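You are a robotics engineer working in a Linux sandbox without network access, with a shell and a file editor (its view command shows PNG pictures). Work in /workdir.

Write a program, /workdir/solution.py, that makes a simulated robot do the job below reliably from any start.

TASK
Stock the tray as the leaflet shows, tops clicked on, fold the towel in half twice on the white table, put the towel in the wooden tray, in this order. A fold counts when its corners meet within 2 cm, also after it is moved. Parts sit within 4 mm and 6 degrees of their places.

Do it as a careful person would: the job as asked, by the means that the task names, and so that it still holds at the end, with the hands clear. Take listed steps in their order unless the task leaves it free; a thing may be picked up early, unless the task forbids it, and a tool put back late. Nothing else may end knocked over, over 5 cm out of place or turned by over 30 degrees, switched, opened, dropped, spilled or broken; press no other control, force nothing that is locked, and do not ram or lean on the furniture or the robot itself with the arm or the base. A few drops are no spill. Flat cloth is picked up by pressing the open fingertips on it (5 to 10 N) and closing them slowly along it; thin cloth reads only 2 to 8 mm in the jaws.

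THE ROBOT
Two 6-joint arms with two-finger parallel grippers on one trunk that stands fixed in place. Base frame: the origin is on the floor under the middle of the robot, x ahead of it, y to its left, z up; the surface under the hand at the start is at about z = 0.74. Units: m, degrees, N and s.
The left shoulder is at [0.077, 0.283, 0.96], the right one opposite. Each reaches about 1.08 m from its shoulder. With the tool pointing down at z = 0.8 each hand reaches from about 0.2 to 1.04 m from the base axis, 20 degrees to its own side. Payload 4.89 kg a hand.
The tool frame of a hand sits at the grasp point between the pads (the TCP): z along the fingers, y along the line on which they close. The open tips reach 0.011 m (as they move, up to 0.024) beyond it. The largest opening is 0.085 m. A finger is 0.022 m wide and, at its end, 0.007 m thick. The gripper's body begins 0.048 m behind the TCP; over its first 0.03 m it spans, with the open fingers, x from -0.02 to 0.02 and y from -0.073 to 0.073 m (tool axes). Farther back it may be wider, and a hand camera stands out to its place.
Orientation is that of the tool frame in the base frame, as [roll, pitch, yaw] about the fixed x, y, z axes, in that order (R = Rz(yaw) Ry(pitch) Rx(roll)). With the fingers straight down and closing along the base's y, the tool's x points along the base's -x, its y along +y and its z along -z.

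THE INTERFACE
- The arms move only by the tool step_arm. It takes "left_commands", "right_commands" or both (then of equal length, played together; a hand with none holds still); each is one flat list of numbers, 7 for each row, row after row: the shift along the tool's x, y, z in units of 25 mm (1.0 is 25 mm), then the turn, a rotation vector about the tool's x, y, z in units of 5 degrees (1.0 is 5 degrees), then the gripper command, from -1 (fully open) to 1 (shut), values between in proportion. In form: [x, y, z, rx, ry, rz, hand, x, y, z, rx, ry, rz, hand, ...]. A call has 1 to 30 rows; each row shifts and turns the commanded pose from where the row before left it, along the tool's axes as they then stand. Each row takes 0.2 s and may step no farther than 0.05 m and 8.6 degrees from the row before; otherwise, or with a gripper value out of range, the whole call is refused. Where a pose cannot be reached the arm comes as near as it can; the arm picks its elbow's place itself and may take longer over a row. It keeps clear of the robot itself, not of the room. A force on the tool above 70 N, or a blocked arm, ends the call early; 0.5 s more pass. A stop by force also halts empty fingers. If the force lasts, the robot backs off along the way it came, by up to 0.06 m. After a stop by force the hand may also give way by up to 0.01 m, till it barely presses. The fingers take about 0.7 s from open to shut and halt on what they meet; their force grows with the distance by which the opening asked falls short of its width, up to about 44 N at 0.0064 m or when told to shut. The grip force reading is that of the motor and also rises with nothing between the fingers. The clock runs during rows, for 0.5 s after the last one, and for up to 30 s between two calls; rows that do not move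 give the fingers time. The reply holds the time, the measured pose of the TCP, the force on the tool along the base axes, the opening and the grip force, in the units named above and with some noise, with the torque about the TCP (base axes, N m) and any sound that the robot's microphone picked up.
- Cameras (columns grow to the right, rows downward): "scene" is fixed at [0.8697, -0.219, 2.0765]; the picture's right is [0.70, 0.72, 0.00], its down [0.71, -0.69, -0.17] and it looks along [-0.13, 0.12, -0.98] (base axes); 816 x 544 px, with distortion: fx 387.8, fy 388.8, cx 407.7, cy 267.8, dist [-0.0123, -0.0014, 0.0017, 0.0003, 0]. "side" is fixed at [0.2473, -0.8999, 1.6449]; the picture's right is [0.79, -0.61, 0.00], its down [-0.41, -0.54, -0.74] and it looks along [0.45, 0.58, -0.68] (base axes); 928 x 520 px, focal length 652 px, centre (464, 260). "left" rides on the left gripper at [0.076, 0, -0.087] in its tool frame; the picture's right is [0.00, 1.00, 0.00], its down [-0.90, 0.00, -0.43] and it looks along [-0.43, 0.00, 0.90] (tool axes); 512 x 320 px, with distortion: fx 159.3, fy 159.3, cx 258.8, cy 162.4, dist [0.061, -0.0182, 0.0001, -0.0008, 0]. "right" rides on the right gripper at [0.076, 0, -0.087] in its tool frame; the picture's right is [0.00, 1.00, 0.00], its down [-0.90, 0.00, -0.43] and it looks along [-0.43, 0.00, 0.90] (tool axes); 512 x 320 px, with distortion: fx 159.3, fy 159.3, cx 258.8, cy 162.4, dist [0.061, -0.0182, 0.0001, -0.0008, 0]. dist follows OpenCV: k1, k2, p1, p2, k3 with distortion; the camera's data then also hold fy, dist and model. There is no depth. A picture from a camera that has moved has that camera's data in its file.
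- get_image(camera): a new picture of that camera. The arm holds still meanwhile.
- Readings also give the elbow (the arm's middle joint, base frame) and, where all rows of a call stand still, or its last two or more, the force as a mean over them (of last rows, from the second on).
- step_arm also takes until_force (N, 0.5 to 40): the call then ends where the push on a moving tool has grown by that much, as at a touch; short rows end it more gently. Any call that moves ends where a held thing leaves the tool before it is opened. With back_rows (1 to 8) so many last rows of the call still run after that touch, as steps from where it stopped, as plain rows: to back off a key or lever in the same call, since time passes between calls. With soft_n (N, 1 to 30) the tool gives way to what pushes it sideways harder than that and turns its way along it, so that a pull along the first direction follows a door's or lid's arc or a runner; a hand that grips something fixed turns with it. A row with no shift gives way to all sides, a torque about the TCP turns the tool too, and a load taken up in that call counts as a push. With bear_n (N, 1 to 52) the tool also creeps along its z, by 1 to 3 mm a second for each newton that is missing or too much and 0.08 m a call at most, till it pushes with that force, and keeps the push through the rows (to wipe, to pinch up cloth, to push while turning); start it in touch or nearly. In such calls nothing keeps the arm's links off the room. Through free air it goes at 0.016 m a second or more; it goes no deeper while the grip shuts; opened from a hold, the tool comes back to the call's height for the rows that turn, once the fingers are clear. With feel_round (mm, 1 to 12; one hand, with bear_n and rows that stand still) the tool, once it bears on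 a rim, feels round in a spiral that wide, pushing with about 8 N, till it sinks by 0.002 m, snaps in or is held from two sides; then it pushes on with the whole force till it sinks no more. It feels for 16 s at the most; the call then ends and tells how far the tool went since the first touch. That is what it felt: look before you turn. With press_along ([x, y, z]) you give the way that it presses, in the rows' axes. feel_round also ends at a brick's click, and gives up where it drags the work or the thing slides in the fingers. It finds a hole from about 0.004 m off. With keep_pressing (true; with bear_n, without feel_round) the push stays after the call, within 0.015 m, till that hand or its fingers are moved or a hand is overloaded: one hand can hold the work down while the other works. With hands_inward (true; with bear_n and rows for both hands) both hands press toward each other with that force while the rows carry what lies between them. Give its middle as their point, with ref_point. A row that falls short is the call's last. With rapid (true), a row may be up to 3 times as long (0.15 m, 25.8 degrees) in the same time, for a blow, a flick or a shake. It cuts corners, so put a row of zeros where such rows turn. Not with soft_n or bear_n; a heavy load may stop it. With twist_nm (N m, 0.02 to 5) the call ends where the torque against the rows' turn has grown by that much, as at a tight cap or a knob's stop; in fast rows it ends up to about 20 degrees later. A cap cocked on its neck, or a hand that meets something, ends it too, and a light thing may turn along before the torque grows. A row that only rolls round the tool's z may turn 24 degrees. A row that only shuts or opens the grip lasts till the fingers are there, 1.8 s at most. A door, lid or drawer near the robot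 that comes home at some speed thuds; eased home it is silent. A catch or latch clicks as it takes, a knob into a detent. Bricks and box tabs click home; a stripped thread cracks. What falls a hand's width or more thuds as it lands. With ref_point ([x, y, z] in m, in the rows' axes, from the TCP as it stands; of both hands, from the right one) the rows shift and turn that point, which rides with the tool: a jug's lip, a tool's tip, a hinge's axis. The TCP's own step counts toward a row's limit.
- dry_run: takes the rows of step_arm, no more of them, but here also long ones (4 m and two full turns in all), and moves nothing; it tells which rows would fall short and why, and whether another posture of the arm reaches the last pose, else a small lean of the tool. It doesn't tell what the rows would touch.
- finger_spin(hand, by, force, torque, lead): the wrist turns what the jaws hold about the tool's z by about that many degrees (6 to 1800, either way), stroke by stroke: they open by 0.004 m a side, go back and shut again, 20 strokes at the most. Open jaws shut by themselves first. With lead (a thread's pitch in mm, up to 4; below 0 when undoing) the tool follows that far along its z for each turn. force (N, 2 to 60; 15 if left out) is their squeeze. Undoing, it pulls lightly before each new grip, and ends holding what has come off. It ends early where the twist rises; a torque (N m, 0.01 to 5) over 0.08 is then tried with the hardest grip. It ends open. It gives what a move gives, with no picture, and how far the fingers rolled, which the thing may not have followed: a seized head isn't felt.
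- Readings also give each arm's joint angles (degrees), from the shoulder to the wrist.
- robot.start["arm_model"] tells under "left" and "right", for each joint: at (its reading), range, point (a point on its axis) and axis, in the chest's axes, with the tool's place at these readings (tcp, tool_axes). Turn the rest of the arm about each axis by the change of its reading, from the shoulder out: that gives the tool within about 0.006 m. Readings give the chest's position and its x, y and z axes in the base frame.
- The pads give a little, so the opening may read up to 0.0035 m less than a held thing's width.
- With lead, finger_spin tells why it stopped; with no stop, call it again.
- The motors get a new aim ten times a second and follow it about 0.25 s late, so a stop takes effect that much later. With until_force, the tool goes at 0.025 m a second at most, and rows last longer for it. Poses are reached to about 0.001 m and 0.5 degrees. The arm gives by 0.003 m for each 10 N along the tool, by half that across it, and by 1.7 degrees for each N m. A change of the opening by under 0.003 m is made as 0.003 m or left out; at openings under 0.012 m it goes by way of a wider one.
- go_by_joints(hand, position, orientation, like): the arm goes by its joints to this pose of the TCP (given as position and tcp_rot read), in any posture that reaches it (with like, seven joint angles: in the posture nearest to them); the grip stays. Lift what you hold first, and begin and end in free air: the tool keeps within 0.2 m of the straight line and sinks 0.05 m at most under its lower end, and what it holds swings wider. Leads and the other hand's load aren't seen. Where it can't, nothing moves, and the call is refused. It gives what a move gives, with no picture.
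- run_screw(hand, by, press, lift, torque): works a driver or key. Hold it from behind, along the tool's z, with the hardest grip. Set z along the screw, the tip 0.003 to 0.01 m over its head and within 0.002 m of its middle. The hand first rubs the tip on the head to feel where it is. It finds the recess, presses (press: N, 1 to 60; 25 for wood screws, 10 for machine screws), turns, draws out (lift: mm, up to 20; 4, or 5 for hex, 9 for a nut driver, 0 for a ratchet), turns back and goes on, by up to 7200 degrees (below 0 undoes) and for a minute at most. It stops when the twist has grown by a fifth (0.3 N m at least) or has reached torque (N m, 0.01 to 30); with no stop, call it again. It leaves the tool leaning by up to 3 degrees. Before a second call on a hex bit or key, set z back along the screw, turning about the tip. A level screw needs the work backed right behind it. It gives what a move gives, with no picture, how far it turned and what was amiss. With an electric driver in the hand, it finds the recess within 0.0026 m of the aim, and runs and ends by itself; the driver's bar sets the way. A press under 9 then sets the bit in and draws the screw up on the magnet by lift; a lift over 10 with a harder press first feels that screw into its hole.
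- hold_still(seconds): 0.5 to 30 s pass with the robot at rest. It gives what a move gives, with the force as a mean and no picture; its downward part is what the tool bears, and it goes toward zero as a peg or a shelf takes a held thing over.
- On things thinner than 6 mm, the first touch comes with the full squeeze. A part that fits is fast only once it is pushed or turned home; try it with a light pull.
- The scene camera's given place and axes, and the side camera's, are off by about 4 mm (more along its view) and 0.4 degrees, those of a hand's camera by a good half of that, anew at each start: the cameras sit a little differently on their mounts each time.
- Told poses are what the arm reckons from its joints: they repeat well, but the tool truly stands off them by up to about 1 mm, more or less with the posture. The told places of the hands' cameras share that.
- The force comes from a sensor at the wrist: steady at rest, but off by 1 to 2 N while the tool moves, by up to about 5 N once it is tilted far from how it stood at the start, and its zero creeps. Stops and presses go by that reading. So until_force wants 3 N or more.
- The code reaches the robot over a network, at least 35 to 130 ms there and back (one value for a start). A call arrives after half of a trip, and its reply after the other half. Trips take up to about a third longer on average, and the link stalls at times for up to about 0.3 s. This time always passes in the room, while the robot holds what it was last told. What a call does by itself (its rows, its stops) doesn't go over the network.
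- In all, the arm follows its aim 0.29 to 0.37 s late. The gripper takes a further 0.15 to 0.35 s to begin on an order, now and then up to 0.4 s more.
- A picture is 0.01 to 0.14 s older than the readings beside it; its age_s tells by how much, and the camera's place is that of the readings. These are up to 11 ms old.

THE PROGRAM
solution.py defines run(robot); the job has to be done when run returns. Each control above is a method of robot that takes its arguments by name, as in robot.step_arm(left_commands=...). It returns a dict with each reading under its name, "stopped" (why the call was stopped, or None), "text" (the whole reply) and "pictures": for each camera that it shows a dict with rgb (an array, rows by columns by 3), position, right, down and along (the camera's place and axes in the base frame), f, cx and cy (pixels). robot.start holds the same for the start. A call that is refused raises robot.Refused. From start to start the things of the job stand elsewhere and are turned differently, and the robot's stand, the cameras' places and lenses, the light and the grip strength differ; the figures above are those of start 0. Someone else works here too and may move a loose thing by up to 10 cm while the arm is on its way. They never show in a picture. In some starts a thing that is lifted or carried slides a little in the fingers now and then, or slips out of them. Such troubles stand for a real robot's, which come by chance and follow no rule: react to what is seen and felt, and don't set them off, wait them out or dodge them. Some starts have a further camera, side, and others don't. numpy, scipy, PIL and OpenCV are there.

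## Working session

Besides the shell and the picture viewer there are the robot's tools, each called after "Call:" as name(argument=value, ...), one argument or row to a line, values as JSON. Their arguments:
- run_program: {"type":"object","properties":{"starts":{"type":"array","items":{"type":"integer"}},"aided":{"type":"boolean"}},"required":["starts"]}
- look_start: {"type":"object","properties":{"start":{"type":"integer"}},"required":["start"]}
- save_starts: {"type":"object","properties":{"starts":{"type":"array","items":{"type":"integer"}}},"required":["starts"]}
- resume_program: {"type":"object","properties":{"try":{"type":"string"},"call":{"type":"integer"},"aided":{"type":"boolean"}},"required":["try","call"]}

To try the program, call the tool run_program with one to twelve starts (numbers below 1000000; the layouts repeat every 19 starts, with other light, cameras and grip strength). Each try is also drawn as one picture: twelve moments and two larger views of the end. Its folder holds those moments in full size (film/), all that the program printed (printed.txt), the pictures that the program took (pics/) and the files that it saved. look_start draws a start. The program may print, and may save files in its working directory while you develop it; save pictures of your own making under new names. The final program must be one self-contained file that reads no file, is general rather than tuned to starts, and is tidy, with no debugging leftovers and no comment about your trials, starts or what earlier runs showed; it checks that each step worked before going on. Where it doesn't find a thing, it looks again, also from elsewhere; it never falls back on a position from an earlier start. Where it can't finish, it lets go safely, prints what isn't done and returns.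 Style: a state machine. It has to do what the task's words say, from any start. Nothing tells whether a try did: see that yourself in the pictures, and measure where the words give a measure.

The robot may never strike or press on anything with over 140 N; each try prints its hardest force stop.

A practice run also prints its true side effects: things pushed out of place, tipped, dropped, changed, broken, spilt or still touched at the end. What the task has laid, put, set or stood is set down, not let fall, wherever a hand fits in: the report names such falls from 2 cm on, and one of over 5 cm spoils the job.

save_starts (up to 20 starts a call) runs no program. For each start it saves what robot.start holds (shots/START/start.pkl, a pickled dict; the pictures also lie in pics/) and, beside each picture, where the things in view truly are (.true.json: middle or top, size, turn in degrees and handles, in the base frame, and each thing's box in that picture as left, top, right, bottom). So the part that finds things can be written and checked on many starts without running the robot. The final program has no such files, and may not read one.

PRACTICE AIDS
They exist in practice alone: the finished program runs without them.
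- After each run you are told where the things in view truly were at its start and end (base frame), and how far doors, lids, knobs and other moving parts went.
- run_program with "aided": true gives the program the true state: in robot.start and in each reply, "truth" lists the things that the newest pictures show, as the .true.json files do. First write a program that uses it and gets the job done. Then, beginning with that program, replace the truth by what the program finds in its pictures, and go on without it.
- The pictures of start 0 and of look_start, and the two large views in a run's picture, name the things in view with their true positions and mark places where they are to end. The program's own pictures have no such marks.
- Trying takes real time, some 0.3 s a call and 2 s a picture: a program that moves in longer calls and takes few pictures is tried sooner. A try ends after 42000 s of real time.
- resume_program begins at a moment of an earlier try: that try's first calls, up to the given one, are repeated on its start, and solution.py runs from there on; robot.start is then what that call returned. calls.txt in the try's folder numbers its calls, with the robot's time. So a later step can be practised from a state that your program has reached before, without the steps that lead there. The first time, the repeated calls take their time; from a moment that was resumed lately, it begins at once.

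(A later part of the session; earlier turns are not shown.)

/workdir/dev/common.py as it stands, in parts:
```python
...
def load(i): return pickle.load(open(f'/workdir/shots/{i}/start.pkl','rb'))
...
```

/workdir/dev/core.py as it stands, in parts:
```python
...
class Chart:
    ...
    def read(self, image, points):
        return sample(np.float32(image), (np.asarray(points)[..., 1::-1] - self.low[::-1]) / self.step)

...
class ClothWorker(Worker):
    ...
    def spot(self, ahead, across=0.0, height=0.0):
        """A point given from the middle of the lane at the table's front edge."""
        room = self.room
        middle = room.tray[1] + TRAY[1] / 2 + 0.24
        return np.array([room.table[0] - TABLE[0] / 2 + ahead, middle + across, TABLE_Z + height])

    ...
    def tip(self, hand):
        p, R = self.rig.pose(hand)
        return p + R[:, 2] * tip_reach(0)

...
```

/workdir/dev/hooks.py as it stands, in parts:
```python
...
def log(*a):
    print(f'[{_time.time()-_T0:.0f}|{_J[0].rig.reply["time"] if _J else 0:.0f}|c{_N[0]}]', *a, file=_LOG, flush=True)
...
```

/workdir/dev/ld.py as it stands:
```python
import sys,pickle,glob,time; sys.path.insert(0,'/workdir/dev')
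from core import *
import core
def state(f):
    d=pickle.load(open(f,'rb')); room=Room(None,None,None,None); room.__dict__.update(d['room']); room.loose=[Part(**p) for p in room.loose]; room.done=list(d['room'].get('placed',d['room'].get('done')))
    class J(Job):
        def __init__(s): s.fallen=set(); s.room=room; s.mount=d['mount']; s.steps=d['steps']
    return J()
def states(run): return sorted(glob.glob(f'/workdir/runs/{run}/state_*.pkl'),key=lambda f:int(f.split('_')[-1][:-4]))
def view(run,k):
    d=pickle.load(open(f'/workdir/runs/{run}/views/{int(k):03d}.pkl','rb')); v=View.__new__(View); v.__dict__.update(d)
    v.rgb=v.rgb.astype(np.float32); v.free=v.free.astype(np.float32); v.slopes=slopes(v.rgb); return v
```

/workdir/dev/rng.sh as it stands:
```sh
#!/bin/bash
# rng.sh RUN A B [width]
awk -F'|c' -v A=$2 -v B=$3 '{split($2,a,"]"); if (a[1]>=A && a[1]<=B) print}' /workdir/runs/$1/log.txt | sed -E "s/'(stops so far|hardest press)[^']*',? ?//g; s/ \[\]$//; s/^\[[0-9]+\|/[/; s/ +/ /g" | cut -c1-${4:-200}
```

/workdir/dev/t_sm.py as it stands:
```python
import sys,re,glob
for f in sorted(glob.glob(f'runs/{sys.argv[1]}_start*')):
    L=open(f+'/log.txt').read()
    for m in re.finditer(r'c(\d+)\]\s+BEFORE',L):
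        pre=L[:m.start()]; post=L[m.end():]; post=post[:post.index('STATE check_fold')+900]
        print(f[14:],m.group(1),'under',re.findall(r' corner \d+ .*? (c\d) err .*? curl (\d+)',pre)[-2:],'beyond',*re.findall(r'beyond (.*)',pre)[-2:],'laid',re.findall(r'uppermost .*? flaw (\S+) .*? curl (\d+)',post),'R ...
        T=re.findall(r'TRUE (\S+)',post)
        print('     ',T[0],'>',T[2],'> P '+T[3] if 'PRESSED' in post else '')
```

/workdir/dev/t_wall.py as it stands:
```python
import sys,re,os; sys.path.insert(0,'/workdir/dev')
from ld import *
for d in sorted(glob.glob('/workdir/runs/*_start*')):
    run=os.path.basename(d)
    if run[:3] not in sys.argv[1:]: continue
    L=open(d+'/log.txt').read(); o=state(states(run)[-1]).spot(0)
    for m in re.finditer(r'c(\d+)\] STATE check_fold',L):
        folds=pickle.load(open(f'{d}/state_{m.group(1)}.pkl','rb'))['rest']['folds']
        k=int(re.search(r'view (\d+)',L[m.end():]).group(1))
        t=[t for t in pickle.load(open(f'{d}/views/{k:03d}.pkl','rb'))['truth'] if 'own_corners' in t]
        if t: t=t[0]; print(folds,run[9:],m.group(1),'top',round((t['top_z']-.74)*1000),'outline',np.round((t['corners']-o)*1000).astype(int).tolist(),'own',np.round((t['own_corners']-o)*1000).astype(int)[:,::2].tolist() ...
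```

```bash
cd /workdir && python dev/t_sm.py 029 | cut -c1-230; python dev/t_wall.py 029 | cut -c1-250
```

```text
67 472 under [('c1', '4'), ('c0', '3')] beyond [22, 30] [33, -35] laid [('24', '4'), ('323', '19')] REJ
      [[33,-167,1],[22,122,1],[51,129,3],[63,-163,3]] > [[33,-167,1],[22,122,1],[51,129,3],[63,-163,3]] 
67 622 under [('c0', '2'), ('c1', '4')] beyond [34, 30] [20, -36] laid [('18', '9'), ('631', '10')] REJ
      [[36,157,1],[16,-134,8],[46,-138,4],[65,154,5]] > [[36,157,1],[16,-134,8],[46,-138,4],[65,154,5]] > P [[36,157,1],[16,-134,8],[46,-138,4],[65,154,4]]
67 788 under [('c2', '5'), ('c3', '5')] beyond [19, 29] [29, -34] laid [('0', '4'), ('0', '5')] 
      [[81,-155,15],[62,137,2],[52,133,1],[75,-154,2]] > [[80,-156,9],[62,138,2],[52,133,1],[75,-155,2]] > P [[80,-157,8],[62,138,2],[52,133,1],[75,-155,2]]
68 449 under [('c3', '10'), ('c2', '9')] beyond [13, 33] [13, -31] laid [('181', '1'), ('210', '6')] REJ
      [[57,139,2],[60,-155,8],[30,-151,1],[27,137,2]] > [[57,139,2],[60,-155,8],[30,-151,1],[27,137,2]] > P [[57,139,2],[60,-155,8],[30,-151,1],[26,137,2]]
68 571 under [('c2', '5'), ('c3', '6')] beyond [14, 31] [14, -31] laid [('0', '4'), ('0', '3')] 
      [[60,-147,3],[56,145,3],[53,146,1],[56,-148,1]] > [[60,-147,3],[56,145,3],[53,146,1],[56,-148,1]] 
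68 822 under [('c1', '4'), ('c0', '3')] beyond [20, 31] [32, -37] laid [('591', '9'), ('12', '10')] REJ
      [[29,-158,1],[15,136,1],[46,136,3],[59,-155,3]] > [[29,-158,1],[15,136,1],[46,136,3],[59,-155,3]] 
69 397 under [('c3', '6'), ('c2', '4')] beyond [32, 42] [29, -32] laid [('0', '3'), ('0', '2')] 
      [[77,145,3],[75,-145,5],[63,-142,2],[69,148,1]] > [[77,145,3],[75,-145,5],[63,-142,2],[69,148,1]] 
69 709 under [('c3', '12'), ('c2', '10')] beyond [15, 33] [13, -34] laid [('0', '4'), ('0', '23')] 
      [[61,142,8],[67,-146,16],[60,-151,1],[60,141,4]] > [[61,142,7],[66,-147,16],[60,-151,1],[60,141,4]] > P [[61,142,8],[65,-148,14],[60,-151,1],[60,141,4]]
71 440 under [('c2', '3'), ('c3', '4')] beyond [15, 33] [13, -35] laid [('0', '2'), ('0', '5')] 
      [[49,-139,3],[46,153,2],[41,152,1],[49,-139,1]] > [[49,-139,3],[46,153,2],[41,152,1],[50,-139,1]] 
71 675 under [('c2', '4'), ('c3', '5')] beyond [34, 29] [16, -34] laid [('0', '2'), ('0', '3')] REJ
      [[38,-138,3],[62,154,2],[53,152,1],[37,-139,1]] > [[39,-138,3],[62,154,2],[53,152,1],[37,-139,1]] 
72 419 under [('c2', '3'), ('c3', '7')] beyond [32, 34] [17, -30] laid [('0', '4'), ('0', '4')] REJ
      [[46,-138,7],[68,152,3],[54,150,1],[42,-138,3]] > [[46,-138,6],[68,152,3],[54,150,1],[42,-139,3]] 
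72 538 under [('c2', '2'), ('c3', '8')] beyond [30, 32] [15, -34] laid [('0', '3'), ('0', '4')] 
      [[61,-150,6],[76,139,5],[66,141,1],[56,-148,3]] > [[61,-150,6],[75,139,4],[66,141,1],[56,-148,3]] 
74 477 under [('c3', '9'), ('c2', '3')] beyond [14, 35] [10, -31] laid [('0', '4'), ('0', '5')] 
      [[52,138,3],[48,-152,7],[45,-151,1],[49,138,1]] > [[52,138,3],[48,-152,7],[45,-151,1],[49,139,1]] 
74 838 under [('c1', '2'), ('c0', '7')] beyond [20, 37] [32, -32] laid [('0', '4'), ('0', '14')] 
      [[55,-157,6],[47,129,1],[48,132,1],[64,-158,10]] > [[55,-157,6],[46,129,1],[48,132,1],[64,-158,10]] > P [[55,-156,6],[46,130,1],[47,133,2],[65,-158,10]]
75 475 under [('c2', '3'), ('c3', '8')] beyond [35, 29] [14, -34] laid [('208', '2'), ('170', '5')] REJ
      [[29,-122,3],[59,166,3],[29,173,1],[-1,-118,3]] > [[29,-122,3],[59,166,3],[29,173,1],[-1,-118,3]] 
75 734 under [('c3', '8'), ('c2', '7')] beyond [34, 33] [36, -31] laid [('3', '4'), ('0', '4')] REJ
      [[74,136,6],[77,-149,3],[64,-149,1],[73,140,1]] > [[75,139,6],[77,-150,3],[65,-149,1],[73,141,1]] 
77 459 under [('c1', '7'), ('c0', '10')] beyond [23, 29] [33, -36] laid [('37', '6'), ('320', '13')] REJ
      [[41,-167,7],[30,120,1],[56,129,4],[72,-162,4]] > [[41,-167,7],[30,121,1],[56,129,4],[72,-162,4]] 
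77 570 under [('c2', '3'), ('c3', '8')] beyond [35, 24] [15, -32] laid [('0', '3'), ('0', '5')] REJ
      [[49,-145,6],[74,145,2],[58,143,1],[45,-145,4]] > [[49,-145,6],[74,145,2],[58,143,1],[45,-145,4]] 
77 780 under [('c0', '2'), ('c1', '5')] beyond [16, 29] [18, -32] laid [('0', '8'), ('0', '9')] 
      [[52,157,1],[57,-133,4],[66,-137,3],[60,154,4]] > [[52,157,1],[57,-134,3],[66,-138,3],[60,154,4]] 
79 401 under [('c2', '4'), ('c3', '5')] beyond [14, 16] [13, -31] laid [('0', '5'), ('0', '3')] 
      [[42,-149,2],[47,143,2],[41,141,1],[41,-147,2]] > [[43,-150,2],[47,143,2],[41,141,1],[41,-147,1]] 
79 587 under [('c0', '7'), ('c1', '3')] beyond [31, 34] [18, -34] laid [('0', '11'), ('0', '9')] 
      [[56,155,1],[35,-134,1],[46,-138,2],[66,153,3]] > [[56,155,1],[35,-134,1],[46,-138,2],[66,153,3]] 
79 755 under [('c1', '3'), ('c0', '1')] beyond [22, 27] [32, -33] laid [('8', '4'), ('72', '16')] REJ
      [[38,-161,1],[20,128,1],[52,136,3],[64,-155,5]] > [[38,-161,1],[20,128,1],[52,136,3],[64,-155,5]] 
81 408 under [('c2', '7'), ('c3', '5')] beyond [16, 34] [25, -36] laid [('0', '3'), ('0', '2')] 
      [[73,-154,2],[57,137,3],[52,134,1],[70,-152,1]] > [[74,-155,1],[57,138,3],[53,135,1],[70,-152,1]] 
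83 472 under [('c0', '12'), ('c1', '6')] beyond [16, 33] [17, -32] laid [('0', '13'), ('0', '7')] 
      [[63,142,10],[55,-146,2],[59,-149,3],[66,145,11]] > [[62,143,8],[55,-146,3],[59,-149,4],[65,145,9]] > P [[62,143,7],[55,-146,3],[59,-149,4],[65,145,8]]
83 695 under [('c3', '5'), ('c2', '5')] beyond [17, 31] [30, -34] laid [('0', '6'), ('1', '5')] REJ
      [[42,133,9],[63,-157,5],[54,-154,4],[39,132,2]] > [[42,133,8],[63,-157,5],[54,-154,4],[39,133,2]] > P [[42,133,7],[63,-157,5],[54,-154,1],[39,133,1]]
84 515 under [('c0', '1'), ('c1', '2')] beyond [33, 34] [19, -32] laid [('0', '9'), ('0', '5')] 
      [[65,157,1],[45,-135,1],[53,-139,5],[70,148,3]] > [[65,157,1],[45,-135,1],[53,-139,4],[70,149,3]] 
0 67 478 top 7 outline [[22, 122, 1], [33, -167, 1], [267, -160, 1], [254, 139, 1]] own [[33, 1], [22, 1], [51, 3], [63, 3]]
0 67 632 top 10 outline [[16, -134, 8], [249, -154, 1], [269, 144, 3], [36, 157, 1]] own [[36, 1], [16, 8], [46, 4], [65, 4]]
0 67 798 top 17 outline [[52, 133, 1], [75, -155, 2], [296, -143, 1], [270, 154, 1]] own [[80, 8], [62, 2], [52, 1], [75, 2]]
0 68 459 top 8 outline [[26, 137, 2], [30, -151, 1], [261, -157, 1], [260, 141, 1]] own [[57, 2], [60, 8], [30, 1], [26, 2]]
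0 68 577 top 11 outline [[53, 146, 1], [56, -148, 1], [278, -146, 1], [274, 152, 1]] own [[60, 3], [56, 3], [53, 1], [56, 1]]
1 68 619 top 16 outline [[9, -102, 1], [156, -112, 7], [171, 110, 13], [21, 118, 3]] own [[24, 5], [26, 1], [25, 2], [21, 3]]
0 68 828 top 10 outline [[15, 136, 1], [29, -158, 1], [262, -149, 2], [249, 150, 1]] own [[29, 1], [15, 1], [46, 3], [59, 3]]
0 69 403 top 15 outline [[69, 148, 1], [63, -142, 2], [284, -151, 1], [291, 147, 1]] own [[77, 3], [75, 5], [63, 2], [69, 1]]
0 69 719 top 14 outline [[60, 141, 4], [60, -151, 1], [279, -154, 1], [282, 144, 1]] own [[61, 8], [65, 14], [60, 1], [60, 4]]
1 69 761 top 16 outline [[19, 104, 1], [22, -116, 1], [169, -116, 9], [165, 106, 8]] own [[22, 9], [22, 1], [24, 2], [21, 7]]
0 71 446 top 10 outline [[41, 152, 1], [49, -139, 3], [270, -139, 1], [264, 160, 1]] own [[49, 3], [46, 2], [41, 1], [50, 1]]
1 71 488 top 17 outline [[24, 111, 3], [22, -112, 1], [169, -112, 7], [171, 110, 3]] own [[30, 6], [23, 2], [24, 3], [29, 5]]
0 71 681 top 15 outline [[37, -139, 1], [257, -157, 1], [272, 141, 1], [53, 152, 1]] own [[39, 3], [62, 2], [53, 1], [37, 1]]
0 72 425 top 17 outline [[42, -139, 3], [262, -155, 1], [275, 142, 1], [54, 150, 1]] own [[46, 6], [68, 3], [54, 1], [42, 3]]
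0 72 544 top 14 outline [[56, -148, 3], [277, -160, 1], [289, 136, 1], [66, 141, 1]] own [[61, 6], [75, 4], [66, 1], [56, 3]]
1 72 586 top 18 outline [[3, -90, 4], [147, -106, 9], [168, 117, 13], [30, 131, 3]] own [[30, 11], [28, 2], [30, 3], [25, 6]]
0 74 483 top 12 outline [[49, 139, 1], [45, -151, 1], [264, -159, 1], [271, 139, 1]] own [[52, 3], [48, 7], [45, 1], [49, 1]]
1 74 527 top 17 outline [[23, 106, 1], [26, -116, 3], [169, -118, 2], [171, 106, 2]] own [[33, 7], [26, 1], [26, 3], [28, 4]]
0 74 848 top 15 outline [[47, 133, 2], [55, -156, 6], [275, -155, 1], [267, 145, 1]] own [[55, 6], [46, 1], [47, 2], [65, 10]]
1 74 892 top 16 outline [[11, 95, 12], [22, -123, 4], [166, -121, 10], [156, 103, 15]] own [[28, 2], [22, 4], [23, 5], [25, 1]]
0 75 481 top 6 outline [[-1, -118, 3], [231, -144, 1], [262, 153, 1], [29, 173, 1]] own [[29, 3], [59, 3], [29, 1], [-1, 3]]
0 75 740 top 18 outline [[73, 141, 1], [65, -149, 1], [284, -154, 1], [294, 144, 1]] own [[75, 6], [77, 3], [65, 1], [73, 1]]
0 77 465 top 7 outline [[30, 121, 1], [41, -167, 7], [275, -157, 1], [260, 140, 1]] own [[41, 7], [30, 1], [56, 4], [72, 4]]
0 77 576 top 17 outline [[45, -145, 4], [267, -162, 1], [279, 135, 1], [58, 143, 1]] own [[49, 6], [74, 2], [58, 1], [45, 4]]
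0 77 786 top 15 outline [[52, 157, 1], [57, -134, 3], [280, -138, 1], [272, 162, 1]] own [[52, 1], [57, 3], [66, 3], [60, 4]]
1 77 828 top 17 outline [[-1, -92, 5], [142, -109, 6], [171, 113, 11], [30, 133, 6]] own [[30, 6], [26, 7], [29, 7], [30, 1]]
0 79 407 top 14 outline [[41, 141, 1], [43, -150, 2], [262, -154, 1], [259, 145, 1]] own [[43, 2], [47, 2], [41, 1], [41, 1]]
0 79 593 top 18 outline [[35, -134, 1], [254, -155, 1], [278, 142, 1], [56, 155, 1]] own [[56, 1], [35, 1], [46, 2], [66, 3]]
1 79 635 top 17 outline [[27, 91, 3], [38, -133, 1], [185, -123, 5], [171, 101, 4]] own [[27, 3], [29, 5], [33, 6], [28, 1]]
0 79 761 top 8 outline [[20, 128, 1], [38, -161, 1], [269, -151, 1], [254, 147, 1]] own [[38, 1], [20, 1], [52, 3], [64, 5]]
0 81 414 top 12 outline [[53, 135, 1], [70, -152, 1], [293, -143, 1], [272, 155, 1]] own [[74, 1], [57, 3], [53, 1], [70, 1]]
1 81 456 top 18 outline [[27, 115, 1], [21, -106, 1], [168, -109, 6], [175, 113, 4]] own [[30, 6], [27, 1], [28, 3], [31, 4]]
0 83 482 top 14 outline [[62, 143, 7], [55, -146, 3], [276, -156, 1], [282, 143, 1]] own [[62, 7], [55, 3], [59, 4], [65, 8]]
1 83 524 top 18 outline [[-2, -87, 2], [139, -107, 5], [172, 114, 15], [35, 137, 1]] own [[37, 2], [28, 7], [29, 8], [35, 1]]
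0 83 705 top 15 outline [[39, 133, 1], [54, -154, 1], [274, -148, 1], [261, 151, 1]] own [[42, 7], [63, 5], [54, 1], [39, 1]]
0 84 521 top 15 outline [[45, -135, 1], [263, -154, 1], [286, 143, 1], [65, 157, 1]] own [[65, 1], [45, 1], [53, 4], [70, 3]]
1 84 564 top 18 outline [[18, -103, 3], [165, -109, 3], [171, 115, 13], [29, 120, 3]] own [[29, 3], [27, 4], [29, 8], [32, 1]]
```

```bash
cd /workdir && cat > dev/t_drag.py <<'E'
import sys,re,os; sys.path.insert(0,'/workdir/dev')
from ld import *
for d in sorted(glob.glob('/workdir/runs/*_start*')):
    run=os.path.basename(d)
    if run[:3] not in sys.argv[1:]: continue
    try: L=open(d+'/log.txt').read(); o=state(states(run)[-1]).spot(0)
    except Exception as e: continue
    for m in re.finditer(r'c(\d+)\] STATE check_fold',L):
        st=pickle.load(open(f'{d}/state_{m.group(1)}.pkl','rb'))
        if st['rest']['folds']: continue
        k=int(re.search(r'view (\d+)',L[m.end():]).group(1))
        t=[t for t in pickle.load(open(f'{d}/views/{k:03d}.pkl','rb'))['truth'] if 'own_corners' in t]
        if not t: continue
        t=t[0]; C=(np.array(t['own_corners'])-o)*1000; O=(np.array(t['corners'])-o)*1000
        pre=L[:m.start()]
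        un=[int(a) for a in re.findall(r' corner \d+ .*? c(\d) err',pre)[-2:]]
        seen=[(st['cs']['under'][h]['point']-o)[0]*1000 for h in ('left','right')]
        B=[int(b) for b in re.findall(r'beyond \[(-?\d+),',pre)[-2:]]
        if len(un)<2: continue
        print(run[:3],run[9:],m.group(1),'under',un,'depth',B,'seen',np.round(seen).astype(int).tolist(),'drag',[round(C[i,0]-s) for i,s in zip(un,seen)],'short',[round(C[3-i,0]-C[i,0]) for i in un],'side',[round(C[3-i,1]-C[i,1]) for i in un],'len',round(np.sort(O[:,0])[2:].mean()-C[un,0].mean()),'top',round((t['top_z']-.74)*1000),'dip',st['rest'].get('dip'))
E
python dev/t_drag.py 027 028 029
```

```text
027 39 873 under [2, 3] depth [3, 34] seen [89, 89] drag [-1, -2] short [-34, 16] side [-23, -2] len 187 top 25 dip 50
027 42 869 under [3, 2] depth [31, 17] seen [56, 39] drag [7, -1] short [-3, 2] side [2, 5] len 219 top 14 dip 50
027 43 790 under [0, 1] depth [35, 30] seen [41, 38] drag [4, 1] short [-1, -1] side [-9, 0] len 220 top 11 dip 50
027 44 874 under [0, 1] depth [34, 31] seen [51, 50] drag [5, 1] short [-5, 3] side [-2, -8] len 212 top 19 dip 50
027 46 859 under [2, 3] depth [24, 32] seen [55, 61] drag [3, 1] short [0, 2] side [-5, -2] len 220 top 11 dip 50
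027 51 777 under [3, 2] depth [34, 30] seen [78, 67] drag [-4, -1] short [13, 0] side [0, 7] len 210 top 20 dip 50
027 54 870 under [3, 2] depth [32, 29] seen [58, 58] drag [4, 2] short [-4, 20] side [-5, 9] len 214 top 17 dip 50
027 56 852 under [2, 3] depth [34, 27] seen [63, 56] drag [-1, 8] short [-1, -6] side [-7, -8] len 215 top 20 dip 50
028 57 414 under [1, 0] depth [32, 33] seen [61, 66] drag [2, 4] short [-6, -1] side [-5, 4] len 210 top 22 dip 50
028 57 791 under [2, 3] depth [22, 30] seen [58, 67] drag [0, 0] short [2, -3] side [1, 4] len 220 top 9 dip 50
028 58 408 under [2, 3] depth [20, 29] seen [59, 72] drag [0, 2] short [2, -4] side [3, 0] len 220 top 7 dip 50
028 58 590 under [1, 0] depth [34, 35] seen [71, 65] drag [-15, 4] short [-15, 0] side [-6, -3] len 211 top 19 dip 50
028 58 754 under [3, 2] depth [34, 34] seen [77, 71] drag [-3, 2] short [10, 13] side [-1, 6] len 212 top 22 dip 50
028 59 614 under [3, 2] depth [31, 35] seen [53, 57] drag [2, 0] short [-3, 5] side [-6, -6] len 220 top 11 dip 50
028 60 496 under [0, 1] depth [25, 32] seen [53, 63] drag [-4, -1] short [2, 3] side [2, 0] len 220 top 11 dip 50
028 60 689 under [0, 1] depth [34, 31] seen [76, 65] drag [4, 2] short [1, -3] side [2, -2] len 219 top 9 dip 50
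028 61 496 under [3, 2] depth [33, 34] seen [67, 69] drag [0, 2] short [-2, 1] side [-6, 0] len 220 top 7 dip 50
028 61 760 under [0, 1] depth [33, 30] seen [65, 68] drag [2, 9] short [0, -7] side [-3, -7] len 215 top 19 dip 50
028 62 421 under [0, 1] depth [31, 31] seen [72, 73] drag [0, -1] short [1, 2] side [-10, 1] len 220 top 14 dip 50
028 62 678 under [2, 3] depth [34, 28] seen [54, 49] drag [3, 3] short [2, -21] side [-4, 21] len 208 top 19 dip 50
028 63 393 under [2, 3] depth [18, 32] seen [36, 66] drag [2, 2] short [1, -4] side [2, 0] len 219 top 8 dip 50
028 63 697 under [2, 3] depth [37, 29] seen [60, 63] drag [7, 2] short [5, -4] side [-1, 6] len 218 top 11 dip 50
028 64 423 under [1, 0] depth [23, 32] seen [60, 77] drag [-1, -1] short [-3, 7] side [1, 1] len 219 top 13 dip 50
028 64 767 under [2, 3] depth [35, 29] seen [56, 55] drag [2, 4] short [0, -20] side [1, 5] len 206 top 21 dip 50
028 65 606 under [3, 2] depth [17, 24] seen [56, 62] drag [0, 5] short [-24, -9] side [-14, -1] len 206 top 19 dip 50
028 65 719 under [0, 1] depth [34, 32] seen [69, 66] drag [-1, 0] short [-1, -7] side [1, 12] len 212 top 19 dip 50
028 66 482 under [2, 3] depth [36, 32] seen [44, 46] drag [5, -15] short [-8, -18] side [-7, 15] len 207 top 19 dip 50
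028 66 600 under [3, 2] depth [32, 33] seen [69, 80] drag [2, 4] short [-6, 0] side [1, 0] len 217 top 11 dip 50
028 66 897 under [2, 3] depth [36, 30] seen [65, 64] drag [5, 2] short [-3, 1] side [-2, -3] len 210 top 20 dip 50
028 70 501 under [3, 2] depth [33, 34] seen [64, 58] drag [4, 3] short [-2, 15] side [-1, 9] len 219 top 15 dip 50
028 70 672 under [3, 2] depth [34, 33] seen [77, 66] drag [8, 3] short [-2, 8] side [-6, 6] len 206 top 19 dip 50
028 70 875 under [1, 0] depth [34, 31] seen [56, 54] drag [2, 0] short [-2, 33] side [-5, 15] len 219 top 28 dip 50
028 73 622 under [3, 2] depth [34, 31] seen [54, 52] drag [1, 4] short [1, -1] side [1, 3] len 220 top 11 dip 50
028 73 878 under [3, 2] depth [18, 27] seen [51, 67] drag [2, -20] short [-20, 59] side [-17, 25] len 202 top 19 dip 50
029 67 478 under [1, 0] depth [22, 33] seen [38, 53] drag [-16, -20] short [29, 30] side [7, 4] len 233 top 7 dip 50
029 67 632 under [0, 1] depth [34, 20] seen [55, 36] drag [-20, -20] short [29, 30] side [-3, -4] len 233 top 10 dip 50
029 67 798 under [2, 3] depth [19, 29] seen [56, 75] drag [-4, -1] short [10, 5] side [5, -2] len 219 top 17 dip 50
029 68 459 under [3, 2] depth [13, 13] seen [51, 55] drag [-26, -25] short [31, 30] side [2, -4] len 232 top 8 dip 50
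029 68 577 under [2, 3] depth [14, 14] seen [55, 57] drag [-2, -1] short [3, 4] side [-1, 1] len 221 top 11 dip 50
029 68 828 under [1, 0] depth [20, 32] seen [41, 54] drag [-26, -25] short [31, 30] side [0, 3] len 233 top 10 dip 50
029 69 403 under [3, 2] depth [32, 29] seen [72, 69] drag [-3, -5] short [8, 12] side [-3, -3] len 222 top 15 dip 50
029 69 719 under [3, 2] depth [15, 13] seen [61, 60] drag [0, 1] short [1, 5] side [1, 3] len 220 top 14 dip 50
029 71 446 under [2, 3] depth [15, 13] seen [45, 49] drag [-4, 1] short [5, -1] side [1, 0] len 221 top 10 dip 50
029 71 681 under [2, 3] depth [34, 16] seen [52, 38] drag [1, -1] short [9, 2] side [2, 1] len 219 top 15 dip 50
029 72 425 under [2, 3] depth [32, 17] seen [58, 45] drag [-4, -2] short [14, 4] side [2, 1] len 221 top 17 dip 50
029 72 544 under [2, 3] depth [30, 15] seen [71, 60] drag [-5, -4] short [9, 5] side [-2, -2] len 222 top 14 dip 50
029 74 483 under [3, 2] depth [14, 10] seen [48, 50] drag [1, -5] short [3, 3] side [-1, -1] len 221 top 12 dip 50
029 74 848 under [1, 0] depth [20, 32] seen [45, 57] drag [1, -2] short [1, 10] side [3, -2] len 221 top 15 dip 50
029 75 481 under [2, 3] depth [35, 14] seen [53, 23] drag [-25, -25] short [30, 30] side [-7, -4] len 233 top 6 dip 50
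029 75 740 under [3, 2] depth [34, 36] seen [72, 69] drag [1, -4] short [2, 12] side [-2, -1] len 220 top 18 dip 50
029 77 465 under [1, 0] depth [23, 33] seen [46, 62] drag [-16, -21] short [26, 31] side [8, 5] len 232 top 7 dip 50
029 77 576 under [2, 3] depth [35, 15] seen [63, 47] drag [-4, -2] short [16, 4] side [2, 0] len 222 top 17 dip 50
029 77 786 under [0, 1] depth [16, 18] seen [61, 57] drag [-8, 0] short [8, 9] side [-3, -4] len 222 top 15 dip 50
029 79 407 under [2, 3] depth [14, 13] seen [42, 40] drag [-1, 1] short [6, 2] side [2, -3] len 219 top 14 dip 50
029 79 593 under [0, 1] depth [31, 18] seen [59, 40] drag [-4, -5] short [10, 11] side [-2, -4] len 220 top 18 dip 50
029 79 761 under [1, 0] depth [22, 32] seen [45, 56] drag [-25, -19] short [32, 26] side [8, 6] len 232 top 8 dip 50
029 81 414 under [2, 3] depth [16, 25] seen [53, 71] drag [0, -1] short [4, 4] side [3, -3] len 221 top 12 dip 50
029 83 482 under [0, 1] depth [16, 17] seen [63, 57] drag [-1, -2] short [3, 4] side [2, -3] len 220 top 14 dip 50
029 83 705 under [3, 2] depth [17, 30] seen [41, 55] drag [-3, -1] short [3, 9] side [0, -3] len 221 top 15 dip 50
029 84 521 under [0, 1] depth [33, 19] seen [67, 47] drag [-3, -2] short [5, 8] side [-8, -4] len 220 top 15 dip 50
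```

```bash
cd /workdir && which gcc cc g++ clang tcc; python -c "import numba" ; sed -n '/^class Rig/,$p' dev/src/a_geometry.py; dev/rng.sh 029_start68 440 450 200
```

```text
class Rig:
    """Moves the hands through poses given in the base frame."""

    def __init__(self, robot):
        self.robot, self.reply = robot, robot.start
        self.opening = {hand: OPEN if self.width(hand) > 0.08 else 0.0 for hand in HANDS}
        self.clicks, self.emptied = 0, set()

    def pose(self, hand):
        R = Rotation.from_euler("xyz", self.reply[hand + "_tcp_rot"], degrees=True).as_matrix()
        return np.array(self.reply[hand + "_position"], float), R

    def width(self, hand):
        return self.reply[hand + "_width"]

    def listen(self, reply):
        self.clicks += bool(re.search("heard.*(click|snap)", reply["text"]))
        return reply

    def rows(self, hand, path, widths):
        return [[*R0.T @ (p - p0) / 0.025, *Rotation.from_matrix(R0.T @ R).as_rotvec(degrees=True) / 5, np.clip(1 - 2 * w / OPEN, -1, 1)]
                for (p0, R0), (p, R), w in zip([self.pose(hand)] + path, path, widths)]

    def reaches(self, stages):
        """Whether both open hands can go through these stages, each a pose for either hand."""
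        rows = {hand: self.rows(hand, [stage[hand] for stage in stages], [OPEN] * len(stages)) for hand in HANDS}
        return "fall short" not in self.robot.dry_run(**{hand + "_commands": np.ravel(r).tolist() for hand, r in rows.items()})["text"]

    def play(self, paths, openings=None, **options):
        """Runs one pose a row for each hand in paths. Returns why it was stopped, or None."""
        widths = {hand: np.broadcast_to((openings or {}).get(hand, self.opening[hand]), len(path)) for hand, path in paths.items()}
        rows = {hand: self.rows(hand, path, widths[hand]) for hand, path in paths.items()}
        for k in range(0, max(map(len, rows.values())), 30):
            commands = {hand + "_commands": np.ravel(r[k:k + 30]).tolist() for hand, r in rows.items()}
            self.reply = self.listen(self.robot.step_arm(**commands, **options))
            self.opening.update({hand: float(w[:k + 30][-1]) for hand, w in widths.items()})
            self.emptied |= set(re.findall(r"(\w+) hand\): the held thing left", self.reply["text"]))
            self.emptied -= {hand for hand in HANDS if self.opening[hand]}
            if self.reply["stopped"] or "out of reach" in self.reply["text"]:
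                return self.reply["stopped"] or "out of reach"
        return None

    def move(self, goals, pace=1.0, openings=None, rest=0, **options):
        """goals: for each hand the poses to pass through. pace: the share of the top speed."""
        ways = {hand: [self.pose(hand)] + list(poses) for hand, poses in goals.items()}
        count = int(max(map(length, ways.values())) / pace) + 1
        return self.play({hand: sweep(way, count) + way[-1:] * rest for hand, way in ways.items()}, openings, **options)

    def go(self, hand, *poses, opening=None, **options):
        return self.move({hand: poses}, openings=None if opening is None else {hand: opening}, **options)

    def shift(self, hand, by, **options):
        p, R = self.pose(hand)
        return self.go(hand, (p + by, R), **options)

    def settle(self, hands, rows=3):
        return self.play({hand: [self.pose(hand)] * rows for hand in hands})

    def grip(self, hand, opening, rows=1, **options):
        widths = np.linspace(min(self.width(hand), OPEN), opening, rows + 1)[1:]
        return self.play({hand: [self.pose(hand)] * rows}, {hand: widths}, **options)

    def press(self, hand, force, seconds, **options):
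        """Bears straight down with this force."""
        pose = self.pose(hand)
        return self.play({hand: [pose] * round(seconds / 0.2)}, bear_n=force, press_along=(-pose[1][2]).tolist(), **options)

    def picture(self, camera):
        return self.listen(self.robot.get_image(camera=camera))["pictures"][camera]
[883|c440] view 112 left
[883|c440] flattened 45.0 [781, 112, 741] near [798, 109, 741] c0 err [11, -2, -18]
[883|c440] beyond [13, 33]
[883|c441] view 113 right
[883|c441] flattened -45.0 [783, -176, 741] near [800, -175, 741] c1 err [8, 3, -18]
[883|c441] beyond [13, -31]
[883|c442] step_arm 29 L [694.3, 85.8, 898.0] F[-0.1, 0.0, 0.1] w2.0 R [693.2, -153.9, 898.7] F[0.5, 0.1, -0.1] w1.5 
[890|c443] view 114 left
[890|c444] view 115 right
[890|c444] corner 135 [536, 105, 741] (0.0075, 0.015) flaw 0 c3 err [1, 0, -1] curl 10
[890|c444] corner 225 [539, -185, 741] (0.015, 0.039) flaw 0 c2 err [-1, -2, 0] curl 9
[890|c445] step_arm 19 L [535.5, 80.0, 772.5] F[0.0, -0.6, 0.4] w2.0 R [538.2, -161.5, 773.1] F[0.3, 2.5, -0.8] w1.5 
[894|c446] step_arm 4 L [547.5, 80.5, 780.3] F[-0.1, -0.5, 0.0] w29.7 R [550.9, -160.8, 781.5] F[-0.4, 2.3, -1.3] w30.4 
[896|c447] step_arm 5 L [495.0, 80.3, 781.0] F[0.5, -0.3, -0.1] w29.7 R [498.5, -161.2, 781.5] F[0.2, 2.0, -1.3] w30.4 
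[898|c448] view 116 scene
[898|c448] TRUE [[57,139,2],[60,-155,8],[30,-151,1],[27,137,2]]
[898|c449] step_arm 4 L [494.8, 80.0, 839.4] F[0.1, -0.2, 0.0] w29.7 R [498.5, -161.1, 840.1] F[-0.3, 2.4, -1.4] w30.4 
[900|c449] BEFORE
[900|c450] view 117 scene
[900|c450] TRUE [[57,139,2],[60,-155,8],[30,-151,1],[27,137,2]]
[900|c450] STATE smoothwhich: no gcc in (/usr/local/sbin:/usr/local/bin:/usr/sbin:/usr/bin:/sbin:/bin)
which: no cc in (/usr/local/sbin:/usr/local/bin:/usr/sbin:/usr/bin:/sbin:/bin)
which: no g++ in (/usr/local/sbin:/usr/local/bin:/usr/sbin:/usr/bin:/sbin:/bin)
which: no clang in (/usr/local/sbin:/usr/local/bin:/usr/sbin:/usr/bin:/sbin:/bin)
which: no tcc in (/usr/local/sbin:/usr/local/bin:/usr/sbin:/usr/bin:/sbin:/bin)
Traceback (most recent call last):
  File "<string>", line 1, in <module>
    import numba
ModuleNotFoundError: No module named 'numba'
```

```bash
cd /workdir && cat > dev/sim2d.py <<'E'
import numpy as np
N=31; A=.44/30; G=9.81
class Sim:
    def __init__(s,d,k,mu,N=31):
        s.d,s.k,s.mu=[np.array(v,float) for v in np.broadcast_arrays(d,k,mu)]; M=len(s.d); s.N=N
        s.arc=np.arange(N)*A-((N-1)*A-s.d[:,None])   # >0 in the jaws
        s.tip=np.full(M,.3+.08j); s.dip=np.full(M,90.)
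        a=-s.arc; L=.1
        s.x=np.where(a<0,s.tip[:,None]-1j*a,np.where(a<L,s.tip[:,None]+a*(-.6-.8j),.24-(a-L)+0j))
        s.v=np.zeros_like(s.x); s.held=s.arc>-0.002
    def step(s,dt):
        x=s.x; e=np.diff(x,axis=1); l=np.abs(e); u=e/l
        t=(1.5e6*(l-A)+100*(np.diff(s.v,axis=1)*u.conj()).real)*u
        f=np.zeros_like(x); f[:,:-1]+=t; f[:,1:]-=t
        b=s.k[:,None]*G/A*np.diff(e,axis=1)
        f[:,:-2]-=b; f[:,1:-1]+=2*b; f[:,2:]-=b
        v=s.v*(1-6*dt)+dt*(f-1j*G)
        floor=np.where(np.maximum.accumulate(x.real,axis=1)>x.real+.004,.003,0)
        floor=np.minimum(floor,np.maximum(x.imag,0)+1e-5)
        push=np.maximum((floor-x.imag)/dt-v.imag,0)
        v=np.sign(v.real)*np.maximum(np.abs(v.real)-s.mu[:,None]*push,0)+1j*(v.imag+push)
        x=x+dt*v
        if s.held is not None:
            xk=s.tip[:,None]+s.arc*(-np.exp(-1j*np.radians(s.dip)))[:,None]
            x=np.where(s.held,xk,x); v=np.where(s.held,0,v)
        s.x,s.v=x,v
    def go(s,*stages,speed=.08,rest=.4,dt=5e-4):
        for x,h,dip in stages:
            t0,d0=s.tip.copy(),s.dip.copy(); t1=x+1j*h+0*t0; n=int(np.abs(t1-t0).mean()/speed/dt)+200
            for i in range(1,n+1):
                s.tip=t0+(t1-t0)*i/n; s.dip=d0+(dip-d0)*i/n; s.step(dt)
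        for i in range(int(rest/dt)): s.step(dt)
    def release(s):
        s.held=None; s.go(rest=.6)
def old(s,slack,creep=.002):
    half=.205
    s.go((.31,.245,90),(.31,.19-1.5*slack,90),(.04+.75*half+slack/2,.8*half-slack,90))
    ahead=s.x[:,0].real.copy()
    s.go(*[(ahead+s.d+creep+m,h,dip) for m,h,dip in ((.54*half,.75*half-slack,75),(.15*half,.42*half-slack,60),(0,.014,50))],speed=.06)
    s.pre=s.x.copy(); s.release()
    return ahead
if __name__=='__main__':
    import itertools,time
    K=[.1,.2,.4,.7,1,1.5,2.5]; MU=[.4,.7,1.]; D=[.015,.033]; S=[0,.015,.03]
    P=np.array(list(itertools.product(K,MU,D,S))); t=time.time()
    s=Sim(P[:,2],P[:,0],P[:,1]); ahead=old(s,P[:,3]); print(time.time()-t)
    x=s.x*1000
    for i in range(0,len(P),6):
        print(P[i,:2],*[f'| {ahead[j]*1000:3.0f} dr{x[j,0].real-ahead[j]*1000:3.0f} sh{x[j,-1].real-x[j,0].real:3.0f} L{x[j].real.max()-x[j,0].real:3.0f} t{x[j].imag.max():2.0f}' for j in range(i,i+6)])
E
python dev/sim2d.py
```

```text
3.7606089115142822
[0.1 0.4] |  46 dr  0 sh  0 L220 t 3 |  46 dr -1 sh  0 L220 t 3 |  45 dr -1 sh  0 L220 t 3 |  68 dr  0 sh  0 L205 t 3 |  68 dr  0 sh  0 L220 t 3 |  67 dr  0 sh  0 L220 t 3
[0.1 0.7] |  31 dr -0 sh -0 L220 t 3 |  31 dr -0 sh  0 L220 t 3 |  30 dr -0 sh  0 L220 t 3 |  53 dr  0 sh  0 L205 t 3 |  52 dr  0 sh -0 L220 t 3 |  52 dr  0 sh  0 L220 t 3
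[0.1 1. ] |  22 dr  0 sh -0 L220 t 3 |  21 dr -0 sh  0 L220 t 3 |  21 dr -0 sh  0 L220 t 3 |  44 dr  0 sh -0 L220 t 3 |  43 dr  0 sh  0 L220 t 3 |  43 dr  0 sh  0 L220 t 3
[0.2 0.4] |  46 dr  0 sh  0 L220 t 3 |  46 dr -1 sh  0 L220 t 3 |  45 dr -1 sh  0 L220 t 3 |  68 dr  0 sh  0 L205 t 3 |  68 dr  0 sh  0 L220 t 3 |  67 dr  0 sh  0 L220 t 3
[0.2 0.7] |  31 dr -0 sh -0 L220 t 3 |  31 dr -0 sh -0 L220 t 3 |  30 dr -0 sh  0 L220 t 3 |  53 dr  0 sh  0 L205 t 3 |  52 dr  0 sh  0 L220 t 3 |  52 dr  0 sh  0 L220 t 3
[0.2 1. ] |  22 dr  0 sh -0 L220 t 3 |  21 dr -0 sh  0 L220 t 3 |  21 dr -0 sh  0 L220 t 4 |  44 dr  0 sh -0 L220 t 3 |  43 dr  0 sh -0 L220 t 3 |  43 dr  0 sh  0 L220 t 3
[0.4 0.4] |  46 dr  0 sh  0 L220 t 3 |  45 dr -1 sh  0 L220 t 3 |  45 dr -1 sh  0 L220 t 3 |  67 dr  0 sh  0 L205 t 3 |  67 dr  0 sh  0 L220 t 3 |  67 dr -0 sh  0 L220 t 3
[0.4 0.7] |  31 dr -0 sh  0 L220 t 3 |  30 dr -0 sh -0 L220 t 3 |  30 dr -0 sh  0 L220 t 3 |  53 dr  0 sh -0 L220 t 3 |  52 dr  0 sh  0 L220 t 3 |  52 dr  0 sh  0 L220 t 3
[0.4 1. ] |  22 dr -0 sh -0 L220 t 3 |  21 dr -0 sh  0 L220 t 3 |  21 dr -0 sh  0 L220 t 3 |  44 dr  0 sh -0 L220 t 3 |  43 dr  0 sh -0 L220 t 3 |  43 dr  0 sh  0 L220 t 3
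[0.7 0.4] |  46 dr  0 sh  0 L220 t 3 |  45 dr -1 sh  0 L220 t 3 |  45 dr -1 sh  0 L220 t 3 |  67 dr  0 sh  0 L205 t 3 |  67 dr  0 sh  0 L220 t 3 |  67 dr -0 sh  0 L220 t 3
[0.7 0.7] |  31 dr -0 sh -0 L220 t 3 |  30 dr -0 sh -0 L220 t 3 |  30 dr -0 sh  0 L220 t 3 |  52 dr  0 sh  0 L220 t 3 |  52 dr  0 sh  0 L220 t 3 |  52 dr  0 sh  0 L220 t 3
[0.7 1. ] |  22 dr -0 sh -0 L220 t 3 |  21 dr -0 sh  0 L220 t 3 |  21 dr -0 sh  0 L220 t 3 |  44 dr  0 sh -0 L220 t 3 |  43 dr  0 sh  0 L220 t 3 |  43 dr  0 sh  0 L220 t 3
[1.  0.4] |  46 dr -0 sh  0 L220 t 3 |  45 dr -1 sh  0 L220 t 3 |  45 dr -1 sh  0 L220 t 3 |  67 dr  0 sh  0 L205 t 3 |  66 dr  0 sh  0 L220 t 3 |  66 dr -0 sh  0 L220 t 3
[1.  0.7] |  31 dr -0 sh -0 L220 t 3 |  30 dr -0 sh -0 L220 t 3 |  30 dr -0 sh  0 L220 t 3 |  52 dr  0 sh  0 L220 t 3 |  52 dr  0 sh  0 L220 t 3 |  52 dr  0 sh  0 L220 t 3
[1. 1.] |  22 dr -0 sh -0 L220 t 3 |  21 dr  0 sh  0 L220 t 3 |  21 dr -0 sh  0 L220 t 3 |  44 dr  0 sh  0 L220 t 3 |  43 dr  0 sh -0 L220 t 3 |  43 dr  0 sh  0 L220 t 3
[1.5 0.4] |  46 dr -1 sh -0 L220 t 3 |  45 dr -1 sh  0 L220 t 3 |  45 dr -1 sh  0 L220 t 3 |  67 dr  0 sh  0 L205 t 3 |  66 dr  0 sh  0 L220 t 3 |  66 dr -1 sh  0 L220 t 3
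[1.5 0.7] |  31 dr -0 sh -0 L220 t 3 |  30 dr -0 sh -0 L220 t 3 |  30 dr -0 sh  0 L220 t 3 |  52 dr  0 sh  0 L220 t 3 |  52 dr  0 sh  0 L220 t 3 |  52 dr  0 sh  0 L220 t 3
[1.5 1. ] |  22 dr -0 sh -0 L220 t 3 |  21 dr -0 sh -0 L220 t 3 |  21 dr -0 sh  0 L220 t 3 |  43 dr  0 sh  0 L220 t 3 |  43 dr  0 sh  0 L220 t 3 |  42 dr  0 sh  0 L220 t 3
[2.5 0.4] |  46 dr -1 sh -0 L220 t 3 |  45 dr-28 sh 29 L234 t 3 |  44 dr-28 sh 29 L234 t 3 |  67 dr  0 sh-29 L205 t 3 |  66 dr -0 sh  0 L220 t 3 |  65 dr-27 sh 29 L234 t 3
[2.5 0.7] |  31 dr -0 sh -0 L220 t 3 |  30 dr -0 sh -0 L220 t 3 |  30 dr -0 sh  0 L220 t 3 |  52 dr  0 sh -0 L220 t 3 |  52 dr -0 sh -0 L220 t 3 |  51 dr  0 sh  0 L220 t 3
[2.5 1. ] |  22 dr -0 sh -0 L220 t 3 |  21 dr -0 sh -0 L220 t 3 |  21 dr -0 sh  0 L220 t 3 |  43 dr  0 sh  0 L220 t 3 |  43 dr  0 sh  0 L220 t 3 |  42 dr  0 sh  0 L220 t 3
```

```bash
cd /workdir && python - <<'E'
s=open('dev/sim2d.py').read()
s=s.replace("def __init__(s,d,k,mu,N=31):\n        s.d,s.k,s.mu=[np.array(v,float) for v in np.broadcast_arrays(d,k,mu)]","def __init__(s,d,k,mu,w,N=31):\n        s.d,s.k,s.mu,s.w=[np.array(v,float) for v in np.broadcast_arrays(d,k,mu,w)]")
s=s.replace("""        b=s.k[:,None]*G/A*np.diff(e,axis=1)
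        f[:,:-2]-=b; f[:,1:-1]+=2*b; f[:,2:]-=b
""","""        th=np.angle(u[:,1:]*u[:,:-1].conj()*np.exp(-.5j))+.5
        tq=s.k[:,None]*G*((1-s.w[:,None])*np.sin(th)+s.w[:,None]*th)
        T=np.zeros(l.shape); T[:,1:]-=tq; T[:,:-1]+=tq
        b=T*1j*u; f[:,1:]+=b; f[:,:-1]-=b
""")
s=s[:s.index("if __name__")]
s+='''
def show(s,ahead,P,n):
    x=s.x*1000
    for i in range(0,len(P),n):
        print(P[i,:3],*[f'|{ahead[j]*1000:3.0f} d{x[j,0].real-ahead[j]*1000:3.0f} s{x[j,-1].real-x[j,0].real:3.0f} L{x[j].real.max()-x[j,0].real:3.0f} t{x[j].imag.max():2.0f}' for j in range(i,i+n)])
if __name__=='__main__':
    import itertools,time
    K=[.5,1,1.5,2,3]; W=[0,.1,.2,.4,1]; MU=[.38]; D=[.015,.033]; S=[0,.015,.03]
    P=np.array(list(itertools.product(K,MU,W,D,S))); t=time.time()
    s=Sim(P[:,3],P[:,0],P[:,1],P[:,2]); ahead=old(s,P[:,4]); print(time.time()-t)
    show(s,ahead,P,6)
'''
open('dev/sim2d.py','w').write(s)
E
python dev/sim2d.py
```

```text
6.351518869400024
[0.5  0.38 0.  ] | 47 d  0 s  0 L220 t 3 | 47 d -1 s  0 L220 t 3 | 46 d -1 s  0 L220 t 3 | 69 d  0 s  0 L205 t 3 | 69 d  0 s  0 L220 t 3 | 68 d -0 s  0 L220 t 3
[0.5  0.38 0.1 ] | 47 d  0 s  0 L220 t 3 | 47 d -1 s  0 L220 t 3 | 46 d -1 s  0 L220 t 3 | 69 d  0 s  0 L205 t 3 | 69 d  0 s  0 L220 t 3 | 68 d -0 s  0 L220 t 3
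[0.5  0.38 0.2 ] | 47 d  0 s  0 L220 t 3 | 47 d -1 s  0 L220 t 3 | 46 d -1 s  0 L220 t 3 | 69 d  0 s  0 L205 t 3 | 69 d  0 s  0 L220 t 3 | 68 d -0 s  0 L220 t 3
[0.5  0.38 0.4 ] | 47 d  0 s  0 L220 t 3 | 47 d -1 s  0 L220 t 3 | 46 d -1 s  0 L220 t 3 | 69 d  0 s  0 L205 t 3 | 69 d  0 s  0 L220 t 3 | 68 d -0 s  0 L220 t 3
[0.5  0.38 1.  ] | 48 d  0 s  0 L220 t 3 | 47 d -1 s  0 L220 t 3 | 46 d -1 s  0 L220 t 4 | 69 d -0 s  2 L205 t 7 | 69 d  0 s  0 L220 t 4 | 68 d  0 s  1 L220 t 4
[1.   0.38 0.  ] | 47 d  0 s  0 L220 t 3 | 46 d -1 s  0 L220 t 3 | 46 d -1 s  0 L220 t 3 | 68 d  0 s  0 L205 t 3 | 68 d  0 s  0 L220 t 3 | 67 d -1 s  0 L220 t 3
[1.   0.38 0.1 ] | 47 d  0 s  0 L220 t 3 | 46 d -1 s  0 L220 t 3 | 46 d -1 s  0 L220 t 3 | 68 d -0 s  0 L205 t 3 | 68 d  0 s  0 L220 t 3 | 67 d -0 s  0 L220 t 3
[1.   0.38 0.2 ] | 47 d  0 s  0 L220 t 3 | 46 d -1 s  0 L220 t 3 | 46 d -1 s  0 L220 t 3 | 68 d -0 s  0 L205 t 3 | 68 d  0 s  0 L220 t 3 | 67 d -0 s  0 L220 t 3
[1.   0.38 0.4 ] | 47 d  0 s  0 L220 t 3 | 47 d -1 s  0 L220 t 3 | 46 d -0 s  0 L220 t 3 | 69 d  0 s-29 L205 t 3 | 68 d  0 s  0 L220 t 3 | 67 d -0 s  0 L220 t 3
[1.   0.38 1.  ] | 48 d  0 s-22 L205 t12 | 47 d  0 s  1 L220 t 5 | 46 d  0 s  1 L220 t 5 | 69 d -0 s-27 L205 t 8 | 68 d  0 s-26 L205 t 8 | 68 d -0 s  1 L220 t 6
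[1.5  0.38 0.  ] | 47 d -1 s -0 L220 t 3 | 46 d -2 s  0 L220 t 3 | 46 d -1 s  0 L220 t 3 | 68 d  0 s  0 L205 t 3 | 67 d  0 s  0 L220 t 3 | 67 d -1 s  0 L220 t 3
[1.5  0.38 0.1 ] | 47 d -0 s -0 L220 t 3 | 46 d -1 s  0 L220 t 3 | 46 d -1 s  0 L220 t 3 | 68 d  0 s-29 L205 t 3 | 67 d  0 s  0 L220 t 3 | 67 d -1 s  0 L220 t 3
[1.5  0.38 0.2 ] | 47 d -0 s -0 L220 t 3 | 46 d -1 s  0 L220 t 3 | 46 d -1 s  0 L220 t 3 | 68 d  0 s-29 L205 t 3 | 67 d  0 s  0 L220 t 3 | 67 d -0 s  0 L220 t 3
[1.5  0.38 0.4 ] | 47 d -0 s  0 L220 t 3 | 47 d -0 s  0 L220 t 3 | 46 d -0 s  0 L220 t 3 | 69 d  0 s-29 L205 t 4 | 68 d  0 s  0 L220 t 3 | 68 d -0 s  0 L220 t 3
[1.5  0.38 1.  ] | 47 d  0 s-22 L205 t12 | 47 d  0 s -2 L216 t13 | 46 d  0 s -0 L218 t12 | 69 d  0 s 41 L191 t13 | 68 d  0 s-24 L205 t11 | 68 d  0 s  0 L218 t12
[2.   0.38 0.  ] | 47 d -1 s -0 L220 t 3 | 46 d-28 s 29 L235 t 3 | 46 d-28 s 29 L235 t 3 | 68 d  0 s  0 L205 t 3 | 67 d -0 s  0 L220 t 3 | 66 d-27 s 30 L235 t 3
[2.   0.38 0.1 ] | 47 d -0 s -0 L220 t 3 | 46 d -1 s  0 L220 t 3 | 46 d -1 s  0 L220 t 3 | 68 d  0 s  0 L205 t 3 | 67 d -0 s  0 L220 t 3 | 67 d -1 s  0 L220 t 3
[2.   0.38 0.2 ] | 47 d -0 s -0 L220 t 3 | 46 d -1 s  0 L220 t 3 | 46 d -1 s  0 L220 t 3 | 68 d  0 s-29 L205 t 3 | 68 d -0 s  0 L220 t 3 | 67 d -0 s  0 L220 t 3
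[2.   0.38 0.4 ] | 47 d  0 s-24 L205 t11 | 47 d -0 s  0 L220 t 4 | 47 d -0 s  0 L220 t 4 | 69 d -0 s-29 L205 t 5 | 68 d  0 s  0 L220 t 4 | 68 d -0 s  0 L220 t 4
[2.   0.38 1.  ] | 47 d  0 s-22 L205 t14 | 47 d  0 s -3 L214 t16 | 47 d  0 s -0 L216 t15 | 69 d  0 s-16 L205 t14 | 68 d  0 s-16 L205 t14 | 68 d  0 s -6 L211 t16
[3.   0.38 0.  ] | 47 d -1 s -0 L220 t 3 | 46 d-28 s 29 L235 t 3 | 46 d-28 s 29 L235 t 3 | 68 d -0 s-29 L205 t 3 | 68 d -0 s  0 L220 t 3 | 67 d-28 s 29 L235 t 3
[3.   0.38 0.1 ] | 47 d -1 s -0 L220 t 3 | 46 d -1 s  0 L220 t 3 | 46 d -1 s  0 L220 t 3 | 68 d -1 s-29 L205 t 3 | 68 d -0 s  0 L220 t 3 | 68 d -1 s  0 L220 t 3
[3.   0.38 0.2 ] | 47 d -0 s -0 L220 t 3 | 47 d -0 s  0 L220 t 3 | 46 d -0 s  0 L220 t 3 | 68 d  0 s-29 L205 t 4 | 68 d -0 s  0 L220 t 3 | 68 d -0 s  0 L220 t 3
[3.   0.38 0.4 ] | 47 d  0 s-17 L205 t14 | 47 d  0 s -0 L219 t 9 | 46 d  0 s  0 L219 t 9 | 68 d  0 s-27 L205 t 9 | 68 d  0 s -1 L218 t10 | 68 d  0 s  0 L219 t 8
[3.   0.38 1.  ] | 47 d  0 s-15 L205 t16 | 47 d  0 s -2 L214 t18 | 46 d  0 s -0 L215 t18 | 68 d  0 s-16 L205 t16 | 68 d  0 s -1 L214 t18 | 67 d  0 s -0 L215 t18
```

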